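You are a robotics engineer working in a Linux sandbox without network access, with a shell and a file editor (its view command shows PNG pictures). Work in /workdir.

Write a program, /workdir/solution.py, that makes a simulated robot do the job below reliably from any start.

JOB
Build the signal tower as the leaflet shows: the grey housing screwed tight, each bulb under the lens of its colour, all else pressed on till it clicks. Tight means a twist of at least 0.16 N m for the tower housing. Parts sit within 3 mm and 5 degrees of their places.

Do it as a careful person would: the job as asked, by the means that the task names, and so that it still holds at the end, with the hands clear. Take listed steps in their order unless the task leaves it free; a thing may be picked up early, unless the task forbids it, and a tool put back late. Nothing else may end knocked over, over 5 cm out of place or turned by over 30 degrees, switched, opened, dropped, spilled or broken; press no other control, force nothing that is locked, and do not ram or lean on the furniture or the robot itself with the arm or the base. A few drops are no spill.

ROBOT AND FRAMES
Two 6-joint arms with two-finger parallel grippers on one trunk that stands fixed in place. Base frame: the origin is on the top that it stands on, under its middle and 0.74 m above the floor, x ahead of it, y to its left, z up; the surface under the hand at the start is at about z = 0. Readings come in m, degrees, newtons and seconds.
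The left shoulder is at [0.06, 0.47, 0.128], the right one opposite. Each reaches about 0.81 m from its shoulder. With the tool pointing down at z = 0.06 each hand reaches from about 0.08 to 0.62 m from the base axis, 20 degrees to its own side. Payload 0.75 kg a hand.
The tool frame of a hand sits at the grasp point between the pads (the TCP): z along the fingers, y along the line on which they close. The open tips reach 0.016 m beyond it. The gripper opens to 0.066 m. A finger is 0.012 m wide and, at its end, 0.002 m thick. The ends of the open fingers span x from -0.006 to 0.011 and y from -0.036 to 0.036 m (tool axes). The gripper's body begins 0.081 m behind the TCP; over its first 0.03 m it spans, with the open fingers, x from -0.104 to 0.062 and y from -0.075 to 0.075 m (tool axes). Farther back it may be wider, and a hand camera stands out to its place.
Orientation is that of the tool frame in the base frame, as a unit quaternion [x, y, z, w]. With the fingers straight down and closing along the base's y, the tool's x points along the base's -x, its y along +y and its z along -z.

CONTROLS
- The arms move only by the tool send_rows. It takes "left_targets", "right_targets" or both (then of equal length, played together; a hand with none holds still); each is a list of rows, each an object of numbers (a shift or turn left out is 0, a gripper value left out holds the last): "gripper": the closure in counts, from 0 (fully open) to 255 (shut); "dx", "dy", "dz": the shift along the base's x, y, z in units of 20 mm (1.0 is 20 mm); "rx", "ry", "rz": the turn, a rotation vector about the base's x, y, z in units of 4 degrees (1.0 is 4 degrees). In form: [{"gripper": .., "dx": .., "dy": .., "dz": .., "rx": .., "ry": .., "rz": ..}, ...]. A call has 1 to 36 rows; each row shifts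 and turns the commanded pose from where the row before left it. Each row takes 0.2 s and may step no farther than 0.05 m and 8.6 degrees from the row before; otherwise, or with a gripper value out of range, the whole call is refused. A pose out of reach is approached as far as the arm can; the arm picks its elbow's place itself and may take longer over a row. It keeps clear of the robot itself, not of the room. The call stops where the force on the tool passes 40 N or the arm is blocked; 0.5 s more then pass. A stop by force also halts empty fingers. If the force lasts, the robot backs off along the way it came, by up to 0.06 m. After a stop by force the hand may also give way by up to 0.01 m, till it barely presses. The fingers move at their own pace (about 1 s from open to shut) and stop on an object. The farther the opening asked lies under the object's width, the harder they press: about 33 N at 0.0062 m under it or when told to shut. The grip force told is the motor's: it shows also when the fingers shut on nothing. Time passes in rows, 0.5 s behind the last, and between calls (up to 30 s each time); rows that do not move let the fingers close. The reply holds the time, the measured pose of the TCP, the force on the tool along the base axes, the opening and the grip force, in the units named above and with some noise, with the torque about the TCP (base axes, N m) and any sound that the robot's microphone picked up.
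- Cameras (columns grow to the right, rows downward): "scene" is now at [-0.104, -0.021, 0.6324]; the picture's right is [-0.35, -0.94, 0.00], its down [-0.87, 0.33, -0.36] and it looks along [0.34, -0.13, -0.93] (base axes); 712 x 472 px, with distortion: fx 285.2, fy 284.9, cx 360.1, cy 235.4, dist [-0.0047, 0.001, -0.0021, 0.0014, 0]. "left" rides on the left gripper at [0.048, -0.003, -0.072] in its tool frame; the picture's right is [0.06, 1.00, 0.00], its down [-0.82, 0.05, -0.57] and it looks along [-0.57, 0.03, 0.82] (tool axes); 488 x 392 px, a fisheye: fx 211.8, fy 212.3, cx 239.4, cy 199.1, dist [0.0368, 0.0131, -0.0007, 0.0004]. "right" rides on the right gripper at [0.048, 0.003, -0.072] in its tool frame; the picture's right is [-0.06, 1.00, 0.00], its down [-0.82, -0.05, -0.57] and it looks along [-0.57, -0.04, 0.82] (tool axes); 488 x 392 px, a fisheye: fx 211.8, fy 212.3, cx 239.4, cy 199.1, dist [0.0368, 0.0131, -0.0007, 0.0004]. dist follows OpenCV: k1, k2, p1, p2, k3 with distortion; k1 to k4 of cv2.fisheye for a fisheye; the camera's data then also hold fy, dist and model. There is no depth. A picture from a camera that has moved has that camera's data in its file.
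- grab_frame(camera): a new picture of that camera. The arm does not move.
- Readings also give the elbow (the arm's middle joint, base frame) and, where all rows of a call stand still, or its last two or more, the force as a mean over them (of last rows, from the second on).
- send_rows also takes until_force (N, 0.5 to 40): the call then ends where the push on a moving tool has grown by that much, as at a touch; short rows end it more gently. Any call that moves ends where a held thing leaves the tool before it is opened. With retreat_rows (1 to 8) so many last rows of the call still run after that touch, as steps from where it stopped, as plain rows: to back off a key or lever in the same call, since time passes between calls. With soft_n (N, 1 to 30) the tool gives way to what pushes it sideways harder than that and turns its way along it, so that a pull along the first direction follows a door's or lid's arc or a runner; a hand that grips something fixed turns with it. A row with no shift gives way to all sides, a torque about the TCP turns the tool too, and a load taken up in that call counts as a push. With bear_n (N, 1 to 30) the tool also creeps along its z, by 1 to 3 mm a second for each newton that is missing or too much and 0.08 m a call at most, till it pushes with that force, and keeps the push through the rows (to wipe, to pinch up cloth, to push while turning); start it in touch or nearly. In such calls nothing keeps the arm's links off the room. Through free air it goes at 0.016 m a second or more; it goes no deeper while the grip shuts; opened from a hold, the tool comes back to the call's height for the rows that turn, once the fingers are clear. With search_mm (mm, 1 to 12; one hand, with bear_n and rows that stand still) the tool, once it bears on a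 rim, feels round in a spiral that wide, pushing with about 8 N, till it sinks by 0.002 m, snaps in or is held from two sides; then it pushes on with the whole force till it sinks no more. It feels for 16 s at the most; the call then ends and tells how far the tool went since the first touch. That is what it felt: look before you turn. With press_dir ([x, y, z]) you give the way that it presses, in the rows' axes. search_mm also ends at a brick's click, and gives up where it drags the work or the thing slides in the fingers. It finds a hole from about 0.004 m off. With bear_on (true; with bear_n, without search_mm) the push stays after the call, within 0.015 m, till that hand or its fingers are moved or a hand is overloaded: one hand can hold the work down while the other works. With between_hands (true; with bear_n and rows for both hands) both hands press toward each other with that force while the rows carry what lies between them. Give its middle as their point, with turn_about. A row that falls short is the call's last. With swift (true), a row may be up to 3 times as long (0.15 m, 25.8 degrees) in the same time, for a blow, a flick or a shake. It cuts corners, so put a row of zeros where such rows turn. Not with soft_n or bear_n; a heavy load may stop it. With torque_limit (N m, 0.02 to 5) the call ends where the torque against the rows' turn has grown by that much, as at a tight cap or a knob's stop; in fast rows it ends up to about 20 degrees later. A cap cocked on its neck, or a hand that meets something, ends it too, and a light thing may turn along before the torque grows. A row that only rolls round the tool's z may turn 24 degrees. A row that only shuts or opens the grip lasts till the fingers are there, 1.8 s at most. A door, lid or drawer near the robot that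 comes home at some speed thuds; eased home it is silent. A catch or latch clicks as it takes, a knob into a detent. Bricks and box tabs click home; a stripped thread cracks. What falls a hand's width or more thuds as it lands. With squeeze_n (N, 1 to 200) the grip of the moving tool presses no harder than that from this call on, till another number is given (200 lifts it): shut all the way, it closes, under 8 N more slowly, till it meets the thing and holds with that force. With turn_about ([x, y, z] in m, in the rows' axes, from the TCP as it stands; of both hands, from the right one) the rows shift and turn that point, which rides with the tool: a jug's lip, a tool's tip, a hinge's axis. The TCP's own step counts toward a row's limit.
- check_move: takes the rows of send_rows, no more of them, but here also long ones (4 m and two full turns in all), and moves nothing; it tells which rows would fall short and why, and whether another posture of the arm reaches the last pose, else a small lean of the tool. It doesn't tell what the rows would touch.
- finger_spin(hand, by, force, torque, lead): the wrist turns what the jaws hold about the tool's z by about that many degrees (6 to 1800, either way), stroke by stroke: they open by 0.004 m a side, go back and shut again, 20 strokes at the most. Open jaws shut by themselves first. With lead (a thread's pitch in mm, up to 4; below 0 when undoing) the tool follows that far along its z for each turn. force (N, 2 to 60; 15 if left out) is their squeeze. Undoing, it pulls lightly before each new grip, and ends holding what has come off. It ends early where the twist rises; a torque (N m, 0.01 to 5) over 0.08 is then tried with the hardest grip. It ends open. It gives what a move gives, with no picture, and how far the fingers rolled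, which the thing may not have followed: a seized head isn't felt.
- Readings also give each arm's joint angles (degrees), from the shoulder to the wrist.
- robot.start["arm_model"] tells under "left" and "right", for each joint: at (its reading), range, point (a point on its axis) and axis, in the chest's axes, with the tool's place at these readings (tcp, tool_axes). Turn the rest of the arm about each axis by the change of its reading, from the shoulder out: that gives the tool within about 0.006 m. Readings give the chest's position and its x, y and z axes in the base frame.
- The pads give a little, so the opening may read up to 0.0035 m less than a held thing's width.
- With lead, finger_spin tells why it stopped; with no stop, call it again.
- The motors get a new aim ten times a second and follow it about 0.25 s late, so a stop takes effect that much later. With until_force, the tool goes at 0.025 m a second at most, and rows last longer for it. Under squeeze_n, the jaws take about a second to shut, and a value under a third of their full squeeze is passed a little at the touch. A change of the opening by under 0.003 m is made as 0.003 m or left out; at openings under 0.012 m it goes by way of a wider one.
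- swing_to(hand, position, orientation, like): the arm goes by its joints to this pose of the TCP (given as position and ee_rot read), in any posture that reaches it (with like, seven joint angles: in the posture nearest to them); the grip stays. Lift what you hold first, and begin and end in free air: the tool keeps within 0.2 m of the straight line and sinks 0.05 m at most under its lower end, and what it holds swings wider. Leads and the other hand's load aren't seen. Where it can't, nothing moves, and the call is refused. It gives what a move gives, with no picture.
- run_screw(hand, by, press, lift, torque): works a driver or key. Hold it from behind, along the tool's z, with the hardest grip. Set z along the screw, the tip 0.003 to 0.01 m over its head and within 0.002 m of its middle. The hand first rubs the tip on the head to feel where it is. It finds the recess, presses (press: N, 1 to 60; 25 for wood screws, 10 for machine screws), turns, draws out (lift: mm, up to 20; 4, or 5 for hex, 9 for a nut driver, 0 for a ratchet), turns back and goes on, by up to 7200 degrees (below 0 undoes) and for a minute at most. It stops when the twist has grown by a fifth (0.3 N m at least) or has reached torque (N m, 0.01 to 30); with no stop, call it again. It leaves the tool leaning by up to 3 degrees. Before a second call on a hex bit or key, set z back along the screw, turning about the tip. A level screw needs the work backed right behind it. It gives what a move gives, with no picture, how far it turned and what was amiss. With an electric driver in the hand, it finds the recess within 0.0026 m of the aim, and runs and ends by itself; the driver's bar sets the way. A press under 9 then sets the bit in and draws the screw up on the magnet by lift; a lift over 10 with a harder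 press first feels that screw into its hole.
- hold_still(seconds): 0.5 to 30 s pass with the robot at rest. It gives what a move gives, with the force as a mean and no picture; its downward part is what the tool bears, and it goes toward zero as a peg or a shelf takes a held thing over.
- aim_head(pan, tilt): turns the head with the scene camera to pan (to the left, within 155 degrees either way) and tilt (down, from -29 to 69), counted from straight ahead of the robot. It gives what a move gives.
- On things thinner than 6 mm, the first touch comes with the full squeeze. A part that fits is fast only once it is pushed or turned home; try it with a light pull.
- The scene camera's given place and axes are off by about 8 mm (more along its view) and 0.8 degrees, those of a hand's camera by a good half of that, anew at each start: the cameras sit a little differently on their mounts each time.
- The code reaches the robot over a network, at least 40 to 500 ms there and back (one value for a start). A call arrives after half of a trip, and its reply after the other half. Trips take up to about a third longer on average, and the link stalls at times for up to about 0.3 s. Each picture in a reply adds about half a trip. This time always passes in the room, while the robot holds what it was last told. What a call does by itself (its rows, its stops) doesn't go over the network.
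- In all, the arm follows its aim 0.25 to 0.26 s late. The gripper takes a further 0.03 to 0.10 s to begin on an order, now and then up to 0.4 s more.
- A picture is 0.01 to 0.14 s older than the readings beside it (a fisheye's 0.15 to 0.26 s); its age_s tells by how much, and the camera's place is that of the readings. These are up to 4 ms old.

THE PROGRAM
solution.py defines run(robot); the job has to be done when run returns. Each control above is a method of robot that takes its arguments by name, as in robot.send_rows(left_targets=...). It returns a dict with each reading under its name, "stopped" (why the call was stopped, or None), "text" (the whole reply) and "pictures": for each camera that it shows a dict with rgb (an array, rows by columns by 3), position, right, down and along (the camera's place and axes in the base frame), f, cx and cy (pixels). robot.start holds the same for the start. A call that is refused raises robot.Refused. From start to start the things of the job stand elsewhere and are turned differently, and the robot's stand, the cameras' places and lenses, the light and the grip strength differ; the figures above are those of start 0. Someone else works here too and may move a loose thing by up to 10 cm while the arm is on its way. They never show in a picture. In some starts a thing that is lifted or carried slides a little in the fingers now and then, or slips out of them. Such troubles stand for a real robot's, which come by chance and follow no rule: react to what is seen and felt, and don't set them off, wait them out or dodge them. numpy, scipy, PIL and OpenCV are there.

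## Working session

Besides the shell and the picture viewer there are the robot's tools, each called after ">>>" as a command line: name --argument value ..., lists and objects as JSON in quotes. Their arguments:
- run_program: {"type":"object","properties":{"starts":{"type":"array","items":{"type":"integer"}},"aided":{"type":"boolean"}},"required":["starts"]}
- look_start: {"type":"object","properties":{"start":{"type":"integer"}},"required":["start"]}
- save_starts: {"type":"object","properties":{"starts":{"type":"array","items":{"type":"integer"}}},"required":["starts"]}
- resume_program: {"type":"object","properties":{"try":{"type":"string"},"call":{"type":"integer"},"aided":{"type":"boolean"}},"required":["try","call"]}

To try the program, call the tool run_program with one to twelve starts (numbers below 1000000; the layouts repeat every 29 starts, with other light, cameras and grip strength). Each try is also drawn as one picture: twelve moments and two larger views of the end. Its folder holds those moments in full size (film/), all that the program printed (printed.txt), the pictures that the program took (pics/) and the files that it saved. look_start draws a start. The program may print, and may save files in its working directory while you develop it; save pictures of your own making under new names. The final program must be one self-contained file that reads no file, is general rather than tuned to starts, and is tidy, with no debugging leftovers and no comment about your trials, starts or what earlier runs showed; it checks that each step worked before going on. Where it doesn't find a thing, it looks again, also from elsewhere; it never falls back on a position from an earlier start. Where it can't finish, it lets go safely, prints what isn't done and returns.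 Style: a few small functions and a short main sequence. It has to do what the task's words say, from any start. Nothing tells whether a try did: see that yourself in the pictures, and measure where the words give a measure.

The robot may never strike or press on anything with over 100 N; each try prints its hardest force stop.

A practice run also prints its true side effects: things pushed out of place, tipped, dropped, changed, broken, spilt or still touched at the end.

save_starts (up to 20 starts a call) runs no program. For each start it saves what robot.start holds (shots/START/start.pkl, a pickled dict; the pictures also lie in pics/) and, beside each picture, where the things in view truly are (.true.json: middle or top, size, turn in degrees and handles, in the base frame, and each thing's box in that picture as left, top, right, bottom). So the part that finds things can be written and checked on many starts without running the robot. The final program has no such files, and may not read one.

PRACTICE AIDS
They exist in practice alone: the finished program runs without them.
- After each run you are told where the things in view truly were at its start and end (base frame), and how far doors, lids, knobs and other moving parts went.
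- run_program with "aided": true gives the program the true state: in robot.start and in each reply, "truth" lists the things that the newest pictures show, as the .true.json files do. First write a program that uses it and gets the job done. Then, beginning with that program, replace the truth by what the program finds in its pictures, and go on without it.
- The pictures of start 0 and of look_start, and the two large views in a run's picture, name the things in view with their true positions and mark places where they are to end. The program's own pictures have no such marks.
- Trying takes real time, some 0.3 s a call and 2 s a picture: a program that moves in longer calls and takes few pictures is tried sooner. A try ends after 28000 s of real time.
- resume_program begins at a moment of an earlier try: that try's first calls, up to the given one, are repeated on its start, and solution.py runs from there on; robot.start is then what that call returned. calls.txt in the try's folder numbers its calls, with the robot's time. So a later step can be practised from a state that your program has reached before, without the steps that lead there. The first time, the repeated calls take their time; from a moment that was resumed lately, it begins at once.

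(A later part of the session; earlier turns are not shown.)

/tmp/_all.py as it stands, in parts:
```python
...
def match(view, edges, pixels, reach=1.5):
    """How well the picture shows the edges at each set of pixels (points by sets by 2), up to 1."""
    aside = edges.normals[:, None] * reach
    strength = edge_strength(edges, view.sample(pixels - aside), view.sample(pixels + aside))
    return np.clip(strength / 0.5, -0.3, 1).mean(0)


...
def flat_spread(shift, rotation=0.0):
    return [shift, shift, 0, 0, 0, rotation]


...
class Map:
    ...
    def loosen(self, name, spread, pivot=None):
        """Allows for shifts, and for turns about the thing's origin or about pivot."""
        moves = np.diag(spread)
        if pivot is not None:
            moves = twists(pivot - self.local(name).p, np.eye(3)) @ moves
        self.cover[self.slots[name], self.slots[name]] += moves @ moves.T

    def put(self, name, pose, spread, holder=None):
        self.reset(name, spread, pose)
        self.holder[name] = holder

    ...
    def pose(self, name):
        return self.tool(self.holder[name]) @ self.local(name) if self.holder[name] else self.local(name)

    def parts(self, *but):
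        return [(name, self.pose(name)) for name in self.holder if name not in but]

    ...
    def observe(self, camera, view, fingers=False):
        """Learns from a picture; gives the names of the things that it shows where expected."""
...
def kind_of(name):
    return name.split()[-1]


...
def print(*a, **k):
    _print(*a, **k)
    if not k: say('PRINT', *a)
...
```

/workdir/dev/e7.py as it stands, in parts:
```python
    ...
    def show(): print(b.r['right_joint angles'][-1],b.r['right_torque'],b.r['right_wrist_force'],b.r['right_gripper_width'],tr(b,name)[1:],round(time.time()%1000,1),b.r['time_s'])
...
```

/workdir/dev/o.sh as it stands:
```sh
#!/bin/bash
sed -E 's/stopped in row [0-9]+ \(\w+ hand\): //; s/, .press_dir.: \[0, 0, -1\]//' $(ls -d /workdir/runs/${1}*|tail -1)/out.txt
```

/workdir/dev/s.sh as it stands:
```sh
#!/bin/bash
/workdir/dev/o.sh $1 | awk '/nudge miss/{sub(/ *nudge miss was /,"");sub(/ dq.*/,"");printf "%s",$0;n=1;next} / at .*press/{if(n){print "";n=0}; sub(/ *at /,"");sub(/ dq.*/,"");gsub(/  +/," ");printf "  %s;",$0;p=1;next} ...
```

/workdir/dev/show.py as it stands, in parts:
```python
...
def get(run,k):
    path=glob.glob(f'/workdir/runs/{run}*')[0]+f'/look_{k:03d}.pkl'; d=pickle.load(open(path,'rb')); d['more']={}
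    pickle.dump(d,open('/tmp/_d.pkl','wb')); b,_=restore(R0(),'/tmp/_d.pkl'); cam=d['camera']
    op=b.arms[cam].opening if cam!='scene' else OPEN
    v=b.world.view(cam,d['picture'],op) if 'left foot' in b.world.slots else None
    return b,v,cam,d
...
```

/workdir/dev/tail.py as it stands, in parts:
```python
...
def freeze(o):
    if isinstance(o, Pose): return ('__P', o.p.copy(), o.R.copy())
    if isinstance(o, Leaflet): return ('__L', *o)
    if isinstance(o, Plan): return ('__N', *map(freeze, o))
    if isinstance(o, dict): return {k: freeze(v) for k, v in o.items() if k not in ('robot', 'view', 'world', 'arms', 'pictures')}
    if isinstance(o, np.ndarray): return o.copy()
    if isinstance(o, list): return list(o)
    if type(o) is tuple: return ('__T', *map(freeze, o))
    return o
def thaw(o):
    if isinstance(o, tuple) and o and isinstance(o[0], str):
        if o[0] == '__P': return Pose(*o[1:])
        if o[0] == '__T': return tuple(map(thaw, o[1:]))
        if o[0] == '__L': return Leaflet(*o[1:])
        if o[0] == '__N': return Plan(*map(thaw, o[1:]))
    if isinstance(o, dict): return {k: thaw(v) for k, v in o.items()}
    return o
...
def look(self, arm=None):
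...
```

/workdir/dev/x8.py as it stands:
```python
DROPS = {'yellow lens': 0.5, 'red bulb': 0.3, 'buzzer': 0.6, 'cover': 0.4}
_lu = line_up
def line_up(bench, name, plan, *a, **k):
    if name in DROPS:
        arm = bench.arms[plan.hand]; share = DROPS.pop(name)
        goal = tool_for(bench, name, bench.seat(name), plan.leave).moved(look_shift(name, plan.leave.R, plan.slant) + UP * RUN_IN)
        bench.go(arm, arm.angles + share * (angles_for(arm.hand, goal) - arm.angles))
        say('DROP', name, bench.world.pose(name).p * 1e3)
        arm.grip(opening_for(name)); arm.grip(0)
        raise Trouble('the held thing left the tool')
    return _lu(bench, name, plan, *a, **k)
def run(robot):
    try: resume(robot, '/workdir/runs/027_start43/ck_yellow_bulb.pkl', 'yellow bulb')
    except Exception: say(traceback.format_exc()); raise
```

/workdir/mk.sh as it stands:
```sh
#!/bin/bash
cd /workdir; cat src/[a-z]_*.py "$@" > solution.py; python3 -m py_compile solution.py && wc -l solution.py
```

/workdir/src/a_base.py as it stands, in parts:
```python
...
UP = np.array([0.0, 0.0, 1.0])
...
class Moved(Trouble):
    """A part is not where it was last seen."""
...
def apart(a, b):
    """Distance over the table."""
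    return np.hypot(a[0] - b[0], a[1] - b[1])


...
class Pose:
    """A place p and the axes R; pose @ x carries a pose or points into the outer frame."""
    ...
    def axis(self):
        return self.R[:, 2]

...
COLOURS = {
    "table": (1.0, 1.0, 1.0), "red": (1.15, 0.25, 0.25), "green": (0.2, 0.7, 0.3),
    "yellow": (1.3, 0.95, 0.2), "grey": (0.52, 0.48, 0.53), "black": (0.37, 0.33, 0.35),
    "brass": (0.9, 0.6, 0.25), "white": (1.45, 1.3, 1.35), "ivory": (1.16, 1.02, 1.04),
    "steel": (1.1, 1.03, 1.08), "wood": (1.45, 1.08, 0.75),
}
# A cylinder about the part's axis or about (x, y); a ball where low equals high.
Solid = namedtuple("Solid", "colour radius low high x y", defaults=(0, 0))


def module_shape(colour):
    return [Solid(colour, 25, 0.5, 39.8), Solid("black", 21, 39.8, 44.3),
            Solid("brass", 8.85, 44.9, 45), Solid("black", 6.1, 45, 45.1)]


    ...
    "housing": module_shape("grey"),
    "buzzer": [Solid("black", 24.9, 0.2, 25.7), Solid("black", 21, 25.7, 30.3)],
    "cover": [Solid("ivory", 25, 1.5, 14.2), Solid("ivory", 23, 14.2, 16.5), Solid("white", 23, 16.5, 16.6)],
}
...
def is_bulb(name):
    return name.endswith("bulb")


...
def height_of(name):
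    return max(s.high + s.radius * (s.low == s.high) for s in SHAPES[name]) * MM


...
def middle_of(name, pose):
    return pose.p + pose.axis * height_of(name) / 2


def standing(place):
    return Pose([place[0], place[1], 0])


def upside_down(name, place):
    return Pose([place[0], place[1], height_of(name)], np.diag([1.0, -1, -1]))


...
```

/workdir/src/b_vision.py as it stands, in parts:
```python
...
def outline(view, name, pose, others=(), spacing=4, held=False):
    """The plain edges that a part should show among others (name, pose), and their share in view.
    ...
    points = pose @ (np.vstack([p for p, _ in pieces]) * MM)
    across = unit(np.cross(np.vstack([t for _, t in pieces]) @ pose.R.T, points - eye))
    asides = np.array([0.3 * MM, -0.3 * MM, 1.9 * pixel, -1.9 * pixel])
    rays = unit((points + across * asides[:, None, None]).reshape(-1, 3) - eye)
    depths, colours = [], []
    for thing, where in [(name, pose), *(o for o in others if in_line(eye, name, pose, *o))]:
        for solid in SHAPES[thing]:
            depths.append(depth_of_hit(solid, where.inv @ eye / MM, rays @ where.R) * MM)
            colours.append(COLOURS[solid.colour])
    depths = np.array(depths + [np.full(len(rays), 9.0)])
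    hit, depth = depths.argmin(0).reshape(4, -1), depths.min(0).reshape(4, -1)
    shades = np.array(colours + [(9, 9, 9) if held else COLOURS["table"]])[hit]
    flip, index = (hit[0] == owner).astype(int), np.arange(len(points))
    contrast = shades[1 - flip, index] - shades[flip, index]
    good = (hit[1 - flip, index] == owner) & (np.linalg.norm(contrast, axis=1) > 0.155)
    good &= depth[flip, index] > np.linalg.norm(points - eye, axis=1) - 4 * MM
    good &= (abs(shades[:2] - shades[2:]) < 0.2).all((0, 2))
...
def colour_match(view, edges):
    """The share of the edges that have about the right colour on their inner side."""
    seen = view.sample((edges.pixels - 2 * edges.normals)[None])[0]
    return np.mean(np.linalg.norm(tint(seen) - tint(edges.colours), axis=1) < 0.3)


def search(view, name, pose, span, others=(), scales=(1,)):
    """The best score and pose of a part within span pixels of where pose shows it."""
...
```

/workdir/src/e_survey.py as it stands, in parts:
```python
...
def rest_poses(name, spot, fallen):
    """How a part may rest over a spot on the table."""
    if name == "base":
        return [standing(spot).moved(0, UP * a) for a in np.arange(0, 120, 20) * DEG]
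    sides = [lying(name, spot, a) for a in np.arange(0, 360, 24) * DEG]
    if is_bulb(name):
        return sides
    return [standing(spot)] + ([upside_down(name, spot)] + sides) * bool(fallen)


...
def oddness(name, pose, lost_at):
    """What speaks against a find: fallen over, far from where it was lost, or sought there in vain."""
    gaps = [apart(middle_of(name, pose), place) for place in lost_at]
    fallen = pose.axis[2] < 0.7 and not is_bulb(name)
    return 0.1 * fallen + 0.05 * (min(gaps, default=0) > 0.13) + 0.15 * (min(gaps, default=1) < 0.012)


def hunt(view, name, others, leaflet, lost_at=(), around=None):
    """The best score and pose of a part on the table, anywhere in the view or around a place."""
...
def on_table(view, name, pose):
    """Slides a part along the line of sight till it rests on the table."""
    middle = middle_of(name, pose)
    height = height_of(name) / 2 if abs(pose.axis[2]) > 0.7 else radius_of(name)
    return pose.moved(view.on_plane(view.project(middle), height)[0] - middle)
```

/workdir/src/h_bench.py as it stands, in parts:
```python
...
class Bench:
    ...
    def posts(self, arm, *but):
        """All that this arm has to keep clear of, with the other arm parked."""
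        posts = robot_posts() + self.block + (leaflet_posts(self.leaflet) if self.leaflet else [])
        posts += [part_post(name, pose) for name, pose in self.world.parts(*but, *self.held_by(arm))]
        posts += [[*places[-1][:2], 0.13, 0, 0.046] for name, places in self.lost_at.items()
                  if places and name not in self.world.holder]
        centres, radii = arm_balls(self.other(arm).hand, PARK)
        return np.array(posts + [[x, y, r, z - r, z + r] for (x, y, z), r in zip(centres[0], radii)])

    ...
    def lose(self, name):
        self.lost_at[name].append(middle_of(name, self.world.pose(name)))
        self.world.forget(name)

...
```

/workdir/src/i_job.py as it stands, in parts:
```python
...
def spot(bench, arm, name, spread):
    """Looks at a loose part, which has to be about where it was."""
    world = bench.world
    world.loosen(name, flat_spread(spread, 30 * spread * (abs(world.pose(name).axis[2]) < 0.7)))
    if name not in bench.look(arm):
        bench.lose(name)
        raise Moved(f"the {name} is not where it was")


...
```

>>> resume_program --try "027_start43" --call 147 --aided true

```text
start 43: the program ran to its end; ended at 522 s after 176 calls; force stops 0; side effects: none; picture: runs/028_start43/film.png
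truly, at the start (base frame, m): tower housing middle [0.355, 0.201, 0.023], turned 133.0 degrees; green bulb middle [0.157, 0.165, 0.008], turned -61.0 degrees; green lens middle [0.306, -0.144, 0.023], turned 50.0 degrees; yellow bulb middle [0.274, 0.255, 0.008], turned -54.0 degrees; yellow lens middle [0.297, 0.087, 0.023], turned -77.0 degrees; red bulb middle [0.364, 0.285, 0.008], turned -61.0 degrees; red lens middle [0.236, -0.005, 0.023], turned 117.0 degrees; tower buzzer middle [0.135, 0.275, 0.016], turned -150.0 degrees; tower cover middle [0.197, -0.287, 0.009], turned 147.0 degrees; signal tower leaflet middle [0.523, 0.01, 0.133], turned -87.0 degrees; bulb block middle [0.244, 0.281, 0.008], turned -101.0 degrees
truly, at the end (base frame, m): 
Mishap: no hand can get at the yellow bulb.
Mishap: the held thing left the tool.
Mishap: the yellow lens is not where it was.
Mishap: the yellow lens is not where it was.
Mishap: the yellow lens is not where it was.
Mishap: the yellow lens is not where it was.
Mishap: the yellow lens is not where it was.
Mishap: the yellow lens is not where it was.
Mishap: the yellow lens is not where it was.
Mishap: the yellow lens is not where it was.
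Mishap: the yellow lens is not where it was.
Mishap: the yellow lens is not where it was.
Mishap: the yellow lens is not where it was.
Stopped the yellow lens could not be fitted
```

```bash
cd /workdir; dev/s.sh 028_start43 | cut -c1-250; grep -A32 DROP runs/028_start43/out.txt | grep -v miss | cut -c1-200
```

```text
PRINT Mishap: no hand can get at the yellow bulb.
PLAN yellow bulb at [262.2 246.3   8. ] left -45 cost 4.2 None 0.6s
[-0.9 -0.7][-1.   0.1][-0.3 -0.6][0.3 0. ]
  [ 0.8 -0. 2.1] tilt [-0.4 -0.6] press 0;  [ 0.9 -0.1 1.9] tilt [-0.3 -0.4] press 8; HEARD: snap  [0.6 0.1 0.9] tilt [-0.2 -0.3] press 14;  [ 0.5 -0. 0.9] tilt [-0.2 -0.4] press 5;
PLAN yellow lens at [299.9  86.7  -0. ] left 0 cost 0.1 None 0.1s
 HEARD: thudPRINT Mishap: the held thing left the tool.
PLAN yellow lens at [380.5 136.5  -0. ] left -15 cost 0.3 None 0.1s
PRINT Mishap: the yellow lens is not where it was.
PLAN yellow lens at [380.5 136.5  -0. ] left -15 cost 0.3 None 0.1s
PRINT Mishap: the yellow lens is not where it was.
PLAN yellow lens at [380.4 136.4  -0. ] left -15 cost 0.3 None 0.1s
PRINT Mishap: the yellow lens is not where it was.
PLAN yellow lens at [380.4 136.4  -0. ] left -15 cost 0.3 None 0.1s
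PRINT Mishap: the yellow lens is not where it was.
PLAN yellow lens at [380.4 136.4  -0. ] left -15 cost 0.3 None 0.1s
PRINT Mishap: the yellow lens is not where it was.
PLAN yellow lens at [380.3 136.4  -0. ] left -15 cost 0.3 None 0.1s
PRINT Mishap: the yellow lens is not where it was.
PLAN yellow lens at [380.3 136.4  -0. ] left -15 cost 0.3 None 0.1s
PRINT Mishap: the yellow lens is not where it was.
PLAN yellow lens at [380.3 136.4  -0. ] left -15 cost 0.3 None 0.1s
PRINT Mishap: the yellow lens is not where it was.
PLAN yellow lens at [380.2 136.4  -0. ] left -15 cost 0.3 None 0.1s
PRINT Mishap: the yellow lens is not where it was.
PLAN yellow lens at [380.2 136.4  -0. ] left -15 cost 0.3 None 0.1s
PRINT Mishap: the yellow lens is not where it was.
PLAN yellow lens at [380.2 136.4  -0. ] left -15 cost 0.3 None 0.1s
PRINT Mishap: the yellow lens is not where it was.
PRINT Stopped the yellow lens could not be fitted
DROP yellow lens [244.4  60.  126.4]
  #192 t317 l 1r grip<press_home  F [-3.   4.9 -4.3] Tz 0.02 w 65.7  heard: thud
  #193 t319 l 1r grip<press_home  F [-0.9  2.1 -1.6] Tz 0.03 w 0.0 
PRINT Mishap: the held thing left the tool.
  #194 t323 l 18r follow<go  F [-3.2 -0.7 -5.3] Tz 0.01 w 0.0 
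  #195 LOOK scene 0.2s gl:0.99 rl:0.99 yb:1.00[ 3.1 -0.2  1. ]tilt 0.2/0.0 hou:0.96 bas:0.99 buz:1.00 cov:0.99 rb:1.00
  #196 LOOK scene 0.2s gl:0.99 rl:0.99 yl:0.91[10.5  3.5 -3.5]tilt 0.0/177.0 yb:1.00[ 3.2 -0.2  1. ]tilt 0.2/0.0 hou:0.96 bas:0.99 buz:1.00 cov:0.99 rb:1.00
PLAN yellow lens at [380.5 136.5  -0. ] left -15 cost 0.3 None 0.1s
  #197 t329 l 16r follow<go  F [ 3.5 -3.4  1.9] Tz 0.06 w 66.0 
  #198 LOOK left 0.1s yl:0.69[ 8.5  2.  -3.5]tilt 0.0/177.0 rb:1.00 fin:1.00
  #199 t331 l 7r follow<move  F [-0.3  0.3 -0.6] Tz 0.01 w 66.0 
  #200 LOOK left 0.1s yl:0.57[ 8.8  1.6 -3.5]tilt 0.0/177.0 rb:1.00 fin:1.00
  #201 t333 l 6r follow<move  F [-0.9  1.9 -1.1] Tz 0.01 w 66.0 
  #202 LOOK left 0.1s fin:0.99
PRINT Mishap: the yellow lens is not where it was.
  #203 t335 l 7r follow<move  F [ 0.5 -1.5  0.4] Tz 0.04 w 66.0 
  #204 t339 l 16r follow<go  F [ 0.4 -0.1 -1. ] Tz 0.04 w 66.0 
  #205 LOOK scene 0.2s gl:0.99 rl:0.99 yb:1.00[ 3.2 -0.2  1. ]tilt 0.2/0.0 hou:0.96 bas:0.99 buz:1.00 cov:0.99 rb:1.00
  #206 LOOK scene 0.2s gl:0.99 rl:0.99 yl:0.91[10.5  3.5 -3.5]tilt 0.0/177.0 yb:1.00[ 3.2 -0.2  1. ]tilt 0.2/0.0 hou:0.96 bas:0.99 buz:1.00 cov:0.99 rb:0.99
PLAN yellow lens at [380.5 136.5  -0. ] left -15 cost 0.3 None 0.1s
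  #207 t345 l 16r follow<go  F [ 2.3 -3.5  0.8] Tz 0.03 w 66.0 
  #208 LOOK left 0.1s yl:0.69[ 8.5  2.1 -3.5]tilt 0.0/177.0 rb:1.00 fin:1.00
  #209 t347 l 7r follow<move  F [-0.1  1.3 -1.7] Tz -0.03 w 66.0 
  #210 LOOK left 0.1s yl:0.58[ 8.9  1.9 -3.5]tilt 0.0/177.0 rb:1.00 fin:1.00
  #211 t349 l 6r follow<move  F [-1.7  1.4 -1.2] Tz 0.00 w 66.0 
```

View /workdir/runs/028_start43/film.png

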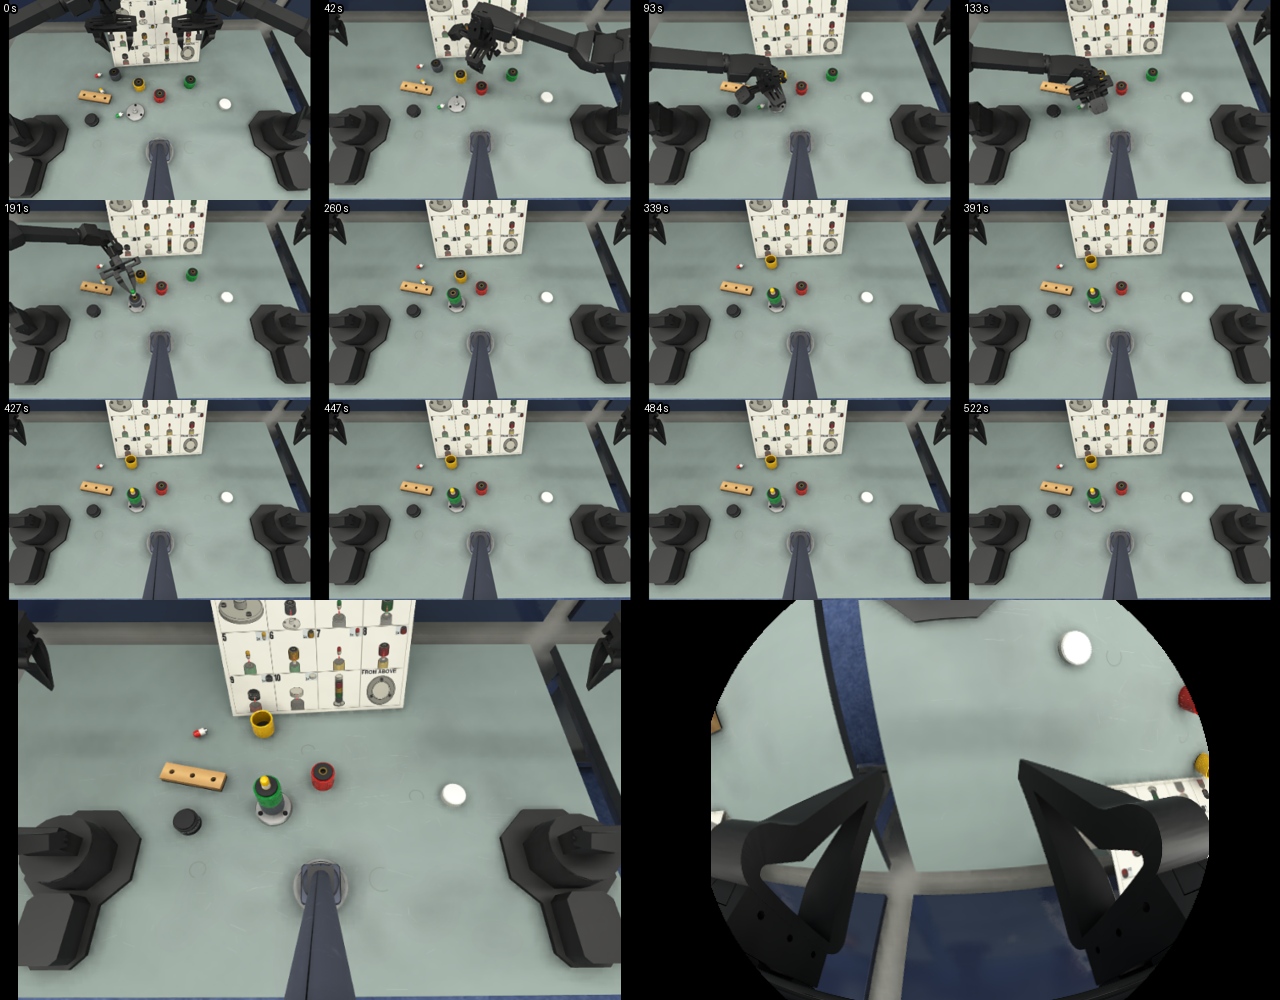

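```bash
cd /workdir && python3 dev/show.py 028_start43 "[196,198,200,202]" "yellow lens" 2 450
```

```text
196 {'green lens': 0.99, 'red lens': 0.99, 'yellow lens': 0.91, 'yellow bulb': 1.0, 'housing': 0.96, 'base': 0.99, 'buzzer': 1.0, 'cover': 0.99, 'red bulb': 1.0}
198 {'yellow lens': 0.69, 'red bulb': 1.0}
200 {'yellow lens': 0.57, 'red bulb': 1.0}
202 {}
```

View /workdir/v/a.png

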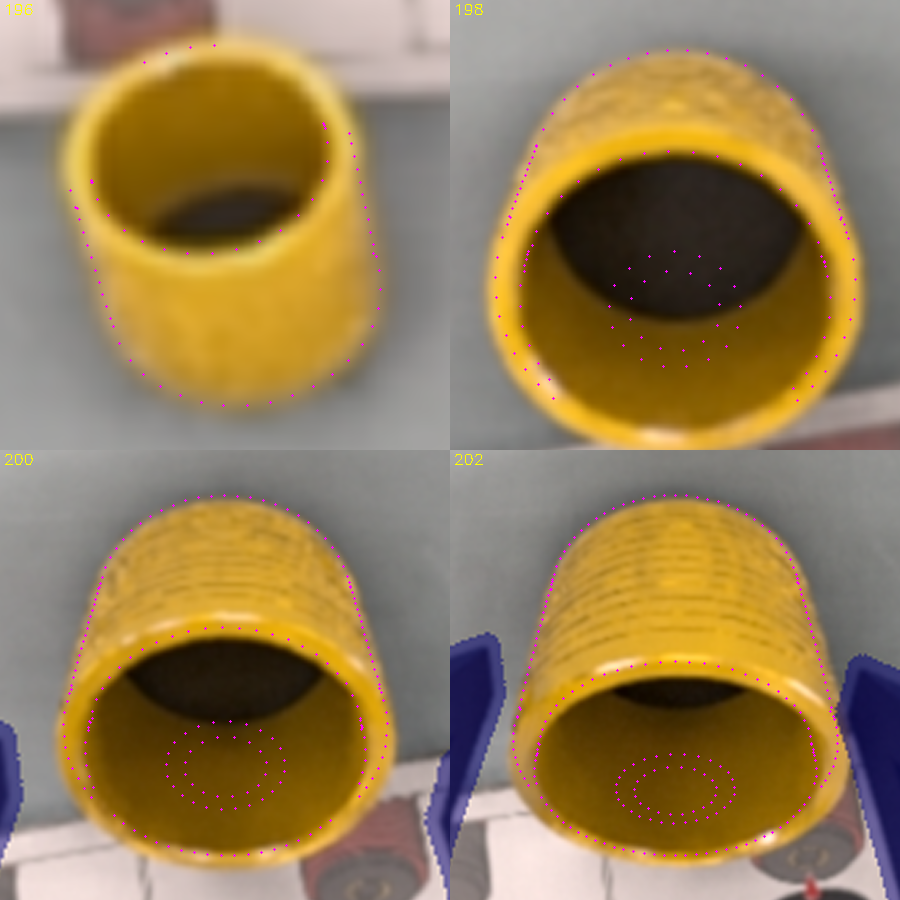

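```bash
cd /workdir && python3 - <<'E'
def sub(p,a,b,n=1):
    s=open(p).read(); assert s.count(a)>=1,(p,a); open(p,'w').write(s.replace(a,b))
p='src/a_base.py'
sub(p,'''Solid = namedtuple("Solid", "colour radius low high x y", defaults=(0, 0))
''','''Solid = namedtuple("Solid", "colour radius low high x y light", defaults=(0, 0, 1))


def hollow(colour, low):
    """The open underside of a part, which shows as a shaded disc."""
    return Solid(colour, 21, low - 0.1, low, light=0.6)
''')
sub(p,'''Solid("black", 21, 39.8, 44.3),
''','''Solid("black", 21, 39.8, 44.3), hollow(colour, 0.5),
''')
sub(p,'''Solid("black", 21, 25.7, 30.3)],''','''Solid("black", 21, 25.7, 30.3), hollow("black", 0.2)],''')
sub(p,'''Solid("white", 23, 16.5, 16.6)],''','''Solid("white", 23, 16.5, 16.6),
              hollow("ivory", 1.5)],''')
sub('src/b_vision.py','colours.append(COLOURS[solid.colour])','colours.append(np.multiply(COLOURS[solid.colour], solid.light))')
p='src/e_survey.py'
sub(p,'''    gaps = [apart(middle_of(name, pose), place) for place in lost_at]
    fallen = pose.axis[2] < 0.7 and not is_bulb(name)
    return 0.1 * fallen + 0.05 * (min(gaps, default=0) > 0.13) + 0.15 * (min(gaps, default=1) < 0.012)
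''','''    gaps = [middle_of(name, pose) - middle_of(name, lost) for lost in lost_at]
    in_vain = sum(np.linalg.norm(gap) < 0.012 and pose.axis @ lost.axis > 0.7 for gap, lost in zip(gaps, lost_at))
    far = min((np.hypot(*gap[:2]) for gap in gaps), default=0) > 0.13
    return 0.08 * (pose.axis[2] < 0.7 and not is_bulb(name)) + 0.05 * far + 0.08 * min(in_vain, 3)
''')
p='src/h_bench.py'
sub(p,'''        posts += [[*places[-1][:2], 0.13, 0, 0.046] for name, places in self.lost_at.items()
                  if places and name not in self.world.holder]''','''        posts += [[*poses[-1].p[:2], 0.13, 0, 0.05] for name, poses in self.lost_at.items()
                  if poses and name not in self.world.holder]''')
sub(p,'''self.lost_at[name].append(middle_of(name, self.world.pose(name)))''','''self.lost_at[name].append(self.world.pose(name))''')
E
cat > /tmp/t.py <<'E'
import time
exec(open('dev/show.py').read().split("if __name__")[0])
n='yellow lens'
for k in (196,198,200,202):
    b,v,cam,d=get('028_start43',k); w=b.world; w.observe(cam,v); c=middle_of(n,w.pose(n)); t=time.time()
    sc,p=hunt(v,n,w.parts(n),b.leaflet,[Pose([0.24,0.06,0.12])],c); print(k,cam,'%.2f'%sc,p and (middle_of(n,p)*1e3,p.axis),'%.1fs'%(time.time()-t))
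    for q in (standing(c),upside_down(n,c)):
        s1,q=search(v,n,q,25,w.parts(n)); s2,q=search(v,n,on_table(v,n,q),3,w.parts(n)); print('   ',q.axis,'%.2f %.2f'%(s1,s2),middle_of(n,q)*1e3,colour_match(v,outline(v,n,q,w.parts(n))[0]))
E
python3 /tmp/t.py
```

```text
196 scene 0.87 (array([376.74, 134.89,  22.55]), array([ 0.,  0., -1.])) 0.3s
    [0. 0. 1.] 0.97 0.97 [378.02 136.28  22.55] 0.6666666666666666
    [ 0.  0. -1.] 1.00 1.00 [378.02 136.28  22.55] 0.9310344827586207
198 left 0.45 (array([374.89, 135.3 ,  22.55]), array([ 0.,  0., -1.])) 0.6s
    [0. 0. 1.] 0.67 0.66 [378.99 135.25  22.55] 0.7101449275362319
    [ 0.  0. -1.] 0.95 0.96 [377.58 134.39  22.55] 0.8455284552845529
200 left 0.24 (array([402.05, 131.5 ,  25.  ]), array([ 0.91, -0.41,  0.  ])) 1.1s
    [0. 0. 1.] 0.59 0.59 [379.24 134.78  22.55] 0.5851063829787234
    [ 0.  0. -1.] 0.91 0.93 [378.22 134.97  22.55] 0.9221556886227545
202 left 0.56 (array([377.64, 136.04,  22.55]), array([ 0.,  0., -1.])) 1.7s
    [0. 0. 1.] 0.42 0.42 [379.21 134.74  22.55] 0.5614035087719298
    [ 0.  0. -1.] 0.74 0.84 [377.42 135.77  22.55] 0.9444444444444444
```

```bash
cd /workdir && cat > dev/t_flip.py <<'E'
import sys,re
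exec(open('dev/show.py').read().split("if __name__")[0])
def sc(v,n,p,o):
    s,p=search(v,n,p,12,o); s,p=search(v,n,on_table(v,n,p),3,o); return s*min(1,colour_match(v,outline(v,n,p,o)[0])/0.7),s
R={}
for run in sys.argv[1:]:
    for l in open(f'runs/{run}/out.txt'):
        if m:=re.match(r'PLAN (.*) at',l): n=m[1]; want=2
        if (m:=re.match(r' *#(\d+) LOOK (left|right|scene)',l)) and 'n' in dir() and not is_bulb(n) and want:
            b,v,cam,d=get(run,int(m[1])); w=b.world; want-=1
            if n not in w.holder or w.holder[n]: continue
            w.observe(cam,v); p=w.pose(n); c=middle_of(n,p); o=w.parts(n)
            R.setdefault((kind_of(n),want),[]).append('%.2f/%.2f'%(sc(v,n,standing(c),o)[1],sc(v,n,upside_down(n,c),o)[1]))
for k in sorted(R): print(k,*R[k])
E
python3 dev/t_flip.py 027_start37 027_start73 027_start43 024_start31 024_start44
```

```text
('buzzer', 0) 0.87/0.42 0.95/0.71 0.91/0.45 0.99/0.42
('buzzer', 1) 0.91/0.50 0.90/0.55 0.91/0.59 1.00/0.60
('cover', 0) 0.99/0.60 0.98/0.53 0.84/0.44 0.84/0.43 1.00/0.54
('cover', 1) 1.00/0.58 0.99/0.51 0.92/0.47 1.00/0.47 0.91/0.45 1.00/0.53
('housing', 0) 0.81/0.51 0.81/0.53 0.82/0.55 0.79/0.52 0.78/0.54
('housing', 1) 0.86/0.71 0.83/0.68 0.84/0.71 0.80/0.67 0.81/0.66
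('lens', 0) 0.86/0.60 0.98/0.73 0.91/0.65 0.64/0.54 0.00/0.00 0.94/0.73 0.88/0.69 0.84/0.59 0.68/0.55 0.81/0.55 0.77/0.54
('lens', 1) 0.87/0.76 1.00/0.94 0.94/0.83 0.77/0.62 0.93/0.81 0.97/0.93 0.93/0.86 0.86/0.63 0.80/0.68 0.84/0.72 0.72/0.64
```

```bash
cd /workdir && python3 - <<'E'
def sub(p,a,b,n=1):
    s=open(p).read(); assert s.count(a)>=1,(p,a); open(p,'w').write(s.replace(a,b))
sub('src/a_base.py','''def upside_down(name, place):
    return Pose([place[0], place[1], height_of(name)], np.diag([1.0, -1, -1]))
''','''def turned_over(name, pose):
    return pose @ Pose(UP * height_of(name), np.diag([1, -1, -1]))
''')
sub('src/e_survey.py','[upside_down(name, spot)]','[turned_over(name, standing(spot))]')
sub('src/i_job.py','''    """Looks at a loose part, which has to be about where it was."""
    world = bench.world
    world.loosen(name, flat_spread(spread, 30 * spread * (abs(world.pose(name).axis[2]) < 0.7)))
    if name not in bench.look(arm):
''','''    """Looks at a loose part, which has to be about where it was, and the same way up."""
    world = bench.world
    spread = flat_spread(spread, 30 * spread * (abs(world.pose(name).axis[2]) < 0.7))
    world.loosen(name, spread)
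    seen = bench.look(arm)
    if bench.lost_at[name] and not is_bulb(name):
        score, pose = search(bench.view, name, turned_over(name, world.pose(name)), 12, world.parts(name))
        if score > max(0.6, seen.get(name, 0) + 0.08):
            world.put(name, on_table(bench.view, name, pose), spread)
            raise Moved(f"the {name} is the other way round")
    if name not in seen:
''')
E
sed -i 's/upside_down(n,c)/turned_over(n,standing(c))/' dev/t_rand.py dev/t_flip.py; ./mk.sh dev/tail.py dev/x8.py
```

```text
1983 solution.py
```

>>> resume_program --try "027_start43" --call 147 --aided true

```text
start 43: the program crashed; ended at 261 s after 4 calls; force stops 0; side effects: none; picture: runs/029_start43/film.png
truly, at the start (base frame, m): tower housing middle [0.355, 0.201, 0.023], turned 133.0 degrees; green bulb middle [0.157, 0.165, 0.008], turned -61.0 degrees; green lens middle [0.306, -0.144, 0.023], turned 50.0 degrees; yellow bulb middle [0.274, 0.255, 0.008], turned -54.0 degrees; yellow lens middle [0.297, 0.087, 0.023], turned -77.0 degrees; red bulb middle [0.364, 0.285, 0.008], turned -61.0 degrees; red lens middle [0.236, -0.005, 0.023], turned 117.0 degrees; tower buzzer middle [0.135, 0.275, 0.016], turned -150.0 degrees; tower cover middle [0.197, -0.287, 0.009], turned 147.0 degrees; signal tower leaflet middle [0.523, 0.01, 0.133], turned -87.0 degrees; bulb block middle [0.244, 0.281, 0.008], turned -101.0 degrees
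truly, at the end (base frame, m): tower housing middle [0.17, 0.1, 0.045], turned 90.0 degrees; green lens middle [0.17, 0.1, 0.085], turned 21.0 degrees; yellow bulb middle [0.274, 0.255, 0.008], turned -54.0 degrees; yellow lens middle [0.297, 0.087, 0.023], turned -77.0 degrees; red bulb middle [0.364, 0.285, 0.008], turned -61.0 degrees; red lens middle [0.236, -0.005, 0.023], turned 117.0 degrees; tower buzzer middle [0.135, 0.275, 0.016], turned -150.0 degrees; tower cover middle [0.197, -0.287, 0.009], turned 147.0 degrees; bulb block middle [0.244, 0.281, 0.008], turned -101.0 degrees
Mishap: no hand can get at the yellow bulb.
Traceback (most recent call last):
  File "solution.py", line 1982, in run
    try: resume(robot, '/workdir/runs/027_start43/ck_yellow_bulb.pkl', 'yellow bulb')
         ~~~~~~^^^^^^^^^^^^^^^^^^^^^^^^^^^^^^^^^^^^^^^^^^^^^^^^^^^^^^^^^^^^^^^^^^^^^^
  File "solution.py", line 1962, in resume
    for n in names[names.index(name):]: add_part(b, n)
                                        ~~~~~~~~^^^^^^
  File "solution.py", line 1953, in add_part
    checkpoint(bench, name); _add(bench, name)
                             ~~~~^^^^^^^^^^^^^
  File "solution.py", line 1755, in add_part
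    plan = prepare(bench, name, failed)
  File "solution.py", line 1733, in prepare
    bench.find_with_hands(bench.find_with_head([name]))
                          ~~~~~~~~~~~~~~~~~~~~^^^^^^^^
  File "solution.py", line 1457, in find_with_head
    self.look_from_head(pan)
    ~~~~~~~~~~~~~~~~~~~^^^^^
  File "solution.py", line 1422, in look_from_head
    return self.look()
           ~~~~~~~~~^^
  File "solution.py", line 1886, in look
    pickle.dump(dict(before, camera=cam, picture=self.robot.last['pictures'][cam], after=freeze(vars(w)), truth=self.robot.truth), open(f'look_{self.robot.n:03d}.pkl', 'wb'))
    ~~~~~~~~~~~^^^^^^^^^^^^^^^^^^^^^^^^^^^^^^^^^^^^^^^^^^^^^^^^^^^^^^^^^^^^^^^^^^^^^^^^^^^^^^^^^^^^^^^^^^^^^^^^^^^^^^^^^^^^^^^^^^^^^^^^^^^^^^^^^^^^^^^^^^^^^^^^^^^^^^^^^^^^^^^
_pickle.PicklingError: Can't pickle <class '<run_path>.Pose'>: import of module '<run_path>' failed
```

```bash
cd /workdir && sed -i 's/    if isinstance(o, list): return list(o)/    if isinstance(o, list): return [freeze(x) for x in o]/' dev/tail.py && sed -i "s/^    if isinstance(o, dict): return {k: thaw(v) for k, v in o.items()}/&\n    if isinstance(o, list): return [thaw(x) for x in o]/" dev/tail.py && ./mk.sh dev/tail.py dev/x8.py
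```

```text
1984 solution.py
```

>>> resume_program --try "027_start43" --call 147 --aided true

```text
start 43: the program ran to its end; ended at 592 s after 204 calls; force stops 0; side effects: none; picture: runs/030_start43/film.png
truly, at the start (base frame, m): tower housing middle [0.355, 0.201, 0.023], turned 133.0 degrees; green bulb middle [0.157, 0.165, 0.008], turned -61.0 degrees; green lens middle [0.306, -0.144, 0.023], turned 50.0 degrees; yellow bulb middle [0.274, 0.255, 0.008], turned -54.0 degrees; yellow lens middle [0.297, 0.087, 0.023], turned -77.0 degrees; red bulb middle [0.364, 0.285, 0.008], turned -61.0 degrees; red lens middle [0.236, -0.005, 0.023], turned 117.0 degrees; tower buzzer middle [0.135, 0.275, 0.016], turned -150.0 degrees; tower cover middle [0.197, -0.287, 0.009], turned 147.0 degrees; signal tower leaflet middle [0.523, 0.01, 0.133], turned -87.0 degrees; bulb block middle [0.244, 0.281, 0.008], turned -101.0 degrees
truly, at the end (base frame, m): tower housing middle [0.17, 0.1, 0.045], turned 90.0 degrees; green lens middle [0.17, 0.1, 0.085], turned 21.0 degrees; yellow lens middle [0.17, 0.1, 0.125], turned -29.0 degrees; red lens middle [0.17, 0.1, 0.165], turned 117.0 degrees; tower buzzer middle [0.037, 0.336, 0.025], turned -49.0 degrees; tower cover middle [0.197, -0.287, 0.009], turned 147.0 degrees; bulb block middle [0.244, 0.282, 0.008], turned -101.0 degrees
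Mishap: no hand can get at the yellow bulb.
Mishap: the held thing left the tool.
Mishap: the held thing left the tool.
Mishap: the held thing left the tool.
Mishap: the buzzer is not where it was.
Mishap: the left arm fell short.
Mishap: the left arm fell short.
Mishap: the left arm fell short.
Mishap: the left arm fell short.
Mishap: the left arm fell short.
Mishap: the left arm fell short.
Mishap: the left arm fell short.
Mishap: the left arm fell short.
Mishap: the left arm fell short.
Mishap: the left arm fell short.
Stopped the buzzer could not be fitted
```

```bash
cd /workdir; dev/s.sh 030_start43 | cut -c1-250 | head -24; grep -A48 "DROP buzzer" runs/030_start43/out.txt | cut -c1-200; grep -A9 "DROP [yr]" runs/030_start43/out.txt | grep -E "DROP|LOOK|PLAN" | cut -c1-200
```

```text
PRINT Mishap: no hand can get at the yellow bulb.
PLAN yellow bulb at [262.2 246.3   8. ] left -45 cost 4.1 None 0.5s
[-1.2 -1.5][0.9 0.7][-0.   0.2]
  [0.4 0.4 2.2] tilt [-0.2 -0.6] press 0;  [0.7 0.3 1.6] tilt [-0.3 -0.6] press 8;  [0.5 0.5 1.4] tilt [-0.3 -0.8] press 14;  [0.5 0.6 1.2] tilt [-0.1 -0.6] press 20; HEARD: snap  [0.2 0.7 0.1] tilt [-0.1 -0.5] press 26;  [0.1 0.8 0.2] tilt [-0.1 -0.
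PLAN yellow lens at [299.8  86.8  -0. ] left 0 cost 0.1 None 0.1s
 HEARD: thudPRINT Mishap: the held thing left the tool.
PLAN yellow lens at [247.   64.4  -0. ] left 15 cost 0.7 None 0.1s
[ 0.5 -1.8][ 0.5 -0.8][ 0.3 -0.4]
  [-0.1 -0. 2. ] tilt [ 0.2 -0.5] press 0;  [-0.1 0.1 1.5] tilt [ 0.3 -0.5] press 8;  [0. 0.2 1.1] tilt [ 0.3 -0.5] press 14;  [0. 0.5 0.6] tilt [ 0.2 -0.6] press 20; HEARD: snap  [-0.6 0.8 -0.3] tilt [ 0.3 -0.5] press 26;  [-0.9 0.7 -0.3] tilt [ 0.6
PLAN red bulb at [374.9 271.1   8. ] left -52 cost 1.4 None 0.1s
PRINT Mishap: the held thing left the tool.
PLAN red bulb at [354.1 269.1   8. ] left -58 cost 1.1 None 0.0s
[ 0.7 -0.4][-0.4  0.7][ 0.7 -0.8][ 0.6 -0.7][-0.3  0.5][-0.4  0.4][-0.   0.1]
  [-0.5 -0.6 1.9] tilt [ 1.3 -0.6] press 0;  [-0.7 -0.3 1.3] tilt [ 1.3 -0.6] press 8; HEARD: snap  [-0.7 -0.3 0.4] tilt [ 1.2 -0.5] press 14;  [-0.7 -0.3 0.4] tilt [ 1.2 -0.5] press 5;
PLAN red lens at [239.8  -5.3  -0. ] left 0 cost 0.2 None 0.1s
[-0.7  0. ][-0.8  0.1][-0.2  0.2]
  [0.3 0.3 1.9] tilt [ 0.3 -0.6] press 0;  [0.4 0.3 1.8] tilt [ 0.2 -0.7] press 8;  [0.4 0.4 1.6] tilt [ 0.3 -0.8] press 14; HEARD: snap  [-0. 0.5 0.6] tilt [ 0.3 -0.8] press 20;  [-0. 0.5 0.6] tilt [ 0.3 -0.8] press 5;
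PLAN buzzer at [136.8 275.    0. ] left 15 cost 0.4 None 0.1s
 HEARD: thudPRINT Mishap: the held thing left the tool.
PLAN buzzer at [ 43.3 346.   -0. ] left 45 cost 1.9 None 0.1s
PRINT Mishap: the buzzer is not where it was.
PLAN buzzer at [ 48.2 348.3  24.9] left -58 cost 3.1 None 0.0s
PRINT Mishap: the left arm fell short.
PLAN buzzer at [ 48.9 348.1  24.9] left -45 cost 3.2 None 0.2s
DROP buzzer [188.3 161.3 173.2]
  #312 t499 l 1r grip<press_home  F [ 0.   0.5 -0.9] Tz -0.04 w 65.5  heard: thud
  #313 t501 l 1r grip<press_home  F [ 1.7 -2.6  1.6] Tz -0.03 w 0.0 
PRINT Mishap: the held thing left the tool.
  #314 t504 l 15r follow<go  F [-1.   0.4 -3.2] Tz -0.04 w 0.0 
      miss [-0.4  1.4  0. ] dq [39 12 -9 -3 27 38] q [  0 -25 110   0  95   0] sync 
  #315 LOOK scene 0.2s rl:1.00[ 2.9 -0.1 -0.9]tilt 0.2/0.0 yl:1.00 gl:0.92 hou:0.96 bas:0.99 cov:0.98
  #317 LOOK scene 0.2s rl:1.00[ 2.   0.5 -0.8]tilt 0.2/0.0 yl:0.99 gl:0.89 hou:0.96 bas:1.00 cov:0.92
  #319 LOOK scene 0.3s rl:1.00[ 2.   0.5 -0.8]tilt 0.2/0.0 yl:1.00 gl:0.93 hou:0.97 bas:0.99 buz:0.58[ 6.3 10.  -9.9]tilt 0.0/91.0 cov:0.98
PLAN buzzer at [ 43.3 346.   -0. ] left 45 cost 1.9 None 0.1s
  #320 t520 l 19r follow<go  F [ 1.  -0.7 -2.9] Tz 0.02 w 65.9 
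      miss [-1.3  0.9 -0.7] dq [-36  -7  21 -16 -22 -31] q [-102   -3  133    2   95    3] sync 
  #321 LOOK left 0.1s fin:0.99
PRINT Mishap: the buzzer is not where it was.
  #322 t522 l 7r follow<move  F [ 0.3  1.5 -0.9] Tz -0.03 w 65.9 
      miss [-0.4 -0.2 -0.3] dq [ -9 -46  12  -3 -43 -23] q [-102  -10  127    2  108    3] sync 
  #323 t526 l 19r follow<go  F [-0.3 -0.1 -0.5] Tz -0.01 w 65.9 
      miss [0.7 2.  0.5] dq [ 53  25 -28  -3  19  46] q [  0 -25 110   0  95   0] sync 
  #324 LOOK scene 0.2s rl:1.00[ 2.1  0.5 -0.8]tilt 0.2/0.0 yl:1.00 gl:0.93 hou:0.97 bas:0.99 cov:0.99
  #326 LOOK scene 0.2s rl:1.00[ 2.   0.5 -0.7]tilt 0.2/0.0 yl:0.99 gl:0.86 hou:0.96 bas:1.00 cov:0.91
  #328 LOOK scene 0.2s rl:1.00[ 2.   0.5 -0.7]tilt 0.2/0.0 yl:0.99 gl:0.92 hou:0.97 bas:0.99 buz:0.69[ 0.9  1.1 -0.1]tilt 90.0/91.0 cov:0.99
PLAN buzzer at [ 48.2 348.3  24.9] left -58 cost 3.1 None 0.0s
  #329 t542 l 22r follow<go  F [ 1.7  0.5 -2.1] Tz -0.09 w 65.9 
      miss [-1.1  1.   0. ] dq [-57 -20  15  -3  -2 -25] q [-115  -15  136    9   89   15] sync 
  #330 LOOK left 0.1s buz:0.85[ 1.2  1.3 -0.1]tilt 90.0/91.0 fin:0.89
  #331 t544 l 7r follow<move  F [ 0.2 -0.7  3. ] Tz 0.03 w 65.9 
      miss [-1.5  0.3 41.4] dq [  27 -607 -409  -82  976   51] q [-115   -8  141   10   78   14] sync 
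PRINT Mishap: the left arm fell short.
  #332 t546 l 8r follow<move  F [ 0.2 -1.7  0.6] Tz -0.01 w 65.9 
      miss [-1.9  1.7 37.8] dq [  -6 -175 -588  -31  818  -71] q [-115  -20  129   10  101   17] sync 
  #333 LOOK scene 0.2s rl:1.00[ 2.   0.5 -0.7]tilt 0.2/0.0 yl:0.99 gl:0.93 hou:0.97 bas:0.99 buz:0.67[ 1.2  1.3 -0.1]tilt 90.0/91.0 cov:0.99
PLAN buzzer at [ 48.9 348.1  24.9] left -45 cost 3.2 None 0.2s
  #334 t549 l 7r follow<go  F [ 1.   4.4 -0.8] Tz -0.03 w 65.9 
      miss [-0.6  1.8 37.2] dq [ -12 -457 -325   -7  800  -34] q [-111   -2  130    7   98   28] sync 
PRINT Mishap: the left arm fell short.
  #335 LOOK scene 0.2s rl:1.00[ 2.   0.5 -0.7]tilt 0.2/0.0 yl:0.99 gl:0.93 hou:0.97 bas:0.99 cov:1.00
PLAN buzzer at [ 48.8 348.   24.9] left -52 cost 3.3 None 0.2s
  #336 t551 l 6r follow<go  F [-0.4 -3.  -0.2] Tz 0.01 w 65.9 
      miss [ 0.1  1.3 37.2] dq [  32 -389 -421  -19  850  -23] q [-117  -10  134   11   92   15] sync 
PRINT Mishap: the left arm fell short.
  #337 LOOK scene 0.2s rl:1.00[ 2.   0.5 -0.7]tilt 0.2/0.0 yl:0.99 gl:0.93 hou:0.97 bas:1.00 buz:0.84[ 1.2  1.3 -0.1]tilt 90.0/91.0 cov:0.99
PLAN buzzer at [ 48.8 348.   24.9] left 52 cost 3.7 None 0.6s
  #338 t559 l 32r follow<go  F [-0.5  0.1 -0.3] Tz 0.06 w 65.9 
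      miss [-1.3  2.5 37.5] dq [ -54 -503 -353   -7  778  -99] q [-108   -8  132    6   95 -149] sync 
PRINT Mishap: the left arm fell short.
  #339 LOOK scene 0.2s rl:1.00[ 2.   0.5 -0.6]tilt 0.2/0.0 yl:0.99 gl:0.93 hou:0.97 bas:0.99 cov:0.99
PLAN buzzer at [ 48.8 348.   24.9] left 45 cost 3.5 None 0.5s
  #340 t562 l 4r follow<go  F [ 1.9  4.7 -2.8] Tz 0.02 w 65.9 
      miss [ 0.7  3.  36.5] dq [  -4 -564 -270   11  717  -80] q [-110   -3  131    7   98 -151] sync 
DROP yellow lens [244.   60.2 126.7]
  #195 LOOK scene 0.2s gl:0.94 rl:0.95 yb:1.00[ 3.1 -0.2  0.8]tilt 0.2/0.0 hou:0.95 bas:0.99 buz:1.00 cov:1.00 rb:1.00
  #196 LOOK scene 0.2s gl:0.94 rl:0.95 yl:0.94[ 3.   0.4 -0.5]tilt 0.0/0.0 yb:1.00[ 3.1 -0.2  0.9]tilt 0.2/0.0 hou:0.96 bas:0.99 buz:1.00 cov:0.99 rb:1.00
PLAN yellow lens at [247.   64.4  -0. ] left 15 cost 0.7 None 0.1s
DROP red bulb [291.4 207.4  79.7]
  #240 LOOK scene 0.2s yl:1.00[ 2.6 -0.  -0.2]tilt 0.2/0.0 gl:0.93 rl:0.98 hou:0.96 bas:0.99 buz:1.00 cov:0.99
  #241 LOOK scene 0.2s yl:1.00[ 2.6 -0.1 -0.2]tilt 0.3/0.0 gl:0.93 rl:0.98 hou:0.96 bas:0.99 buz:1.00 cov:0.99 rb:1.00[2.6 1.  0. ]tilt 90.0/90.0
```

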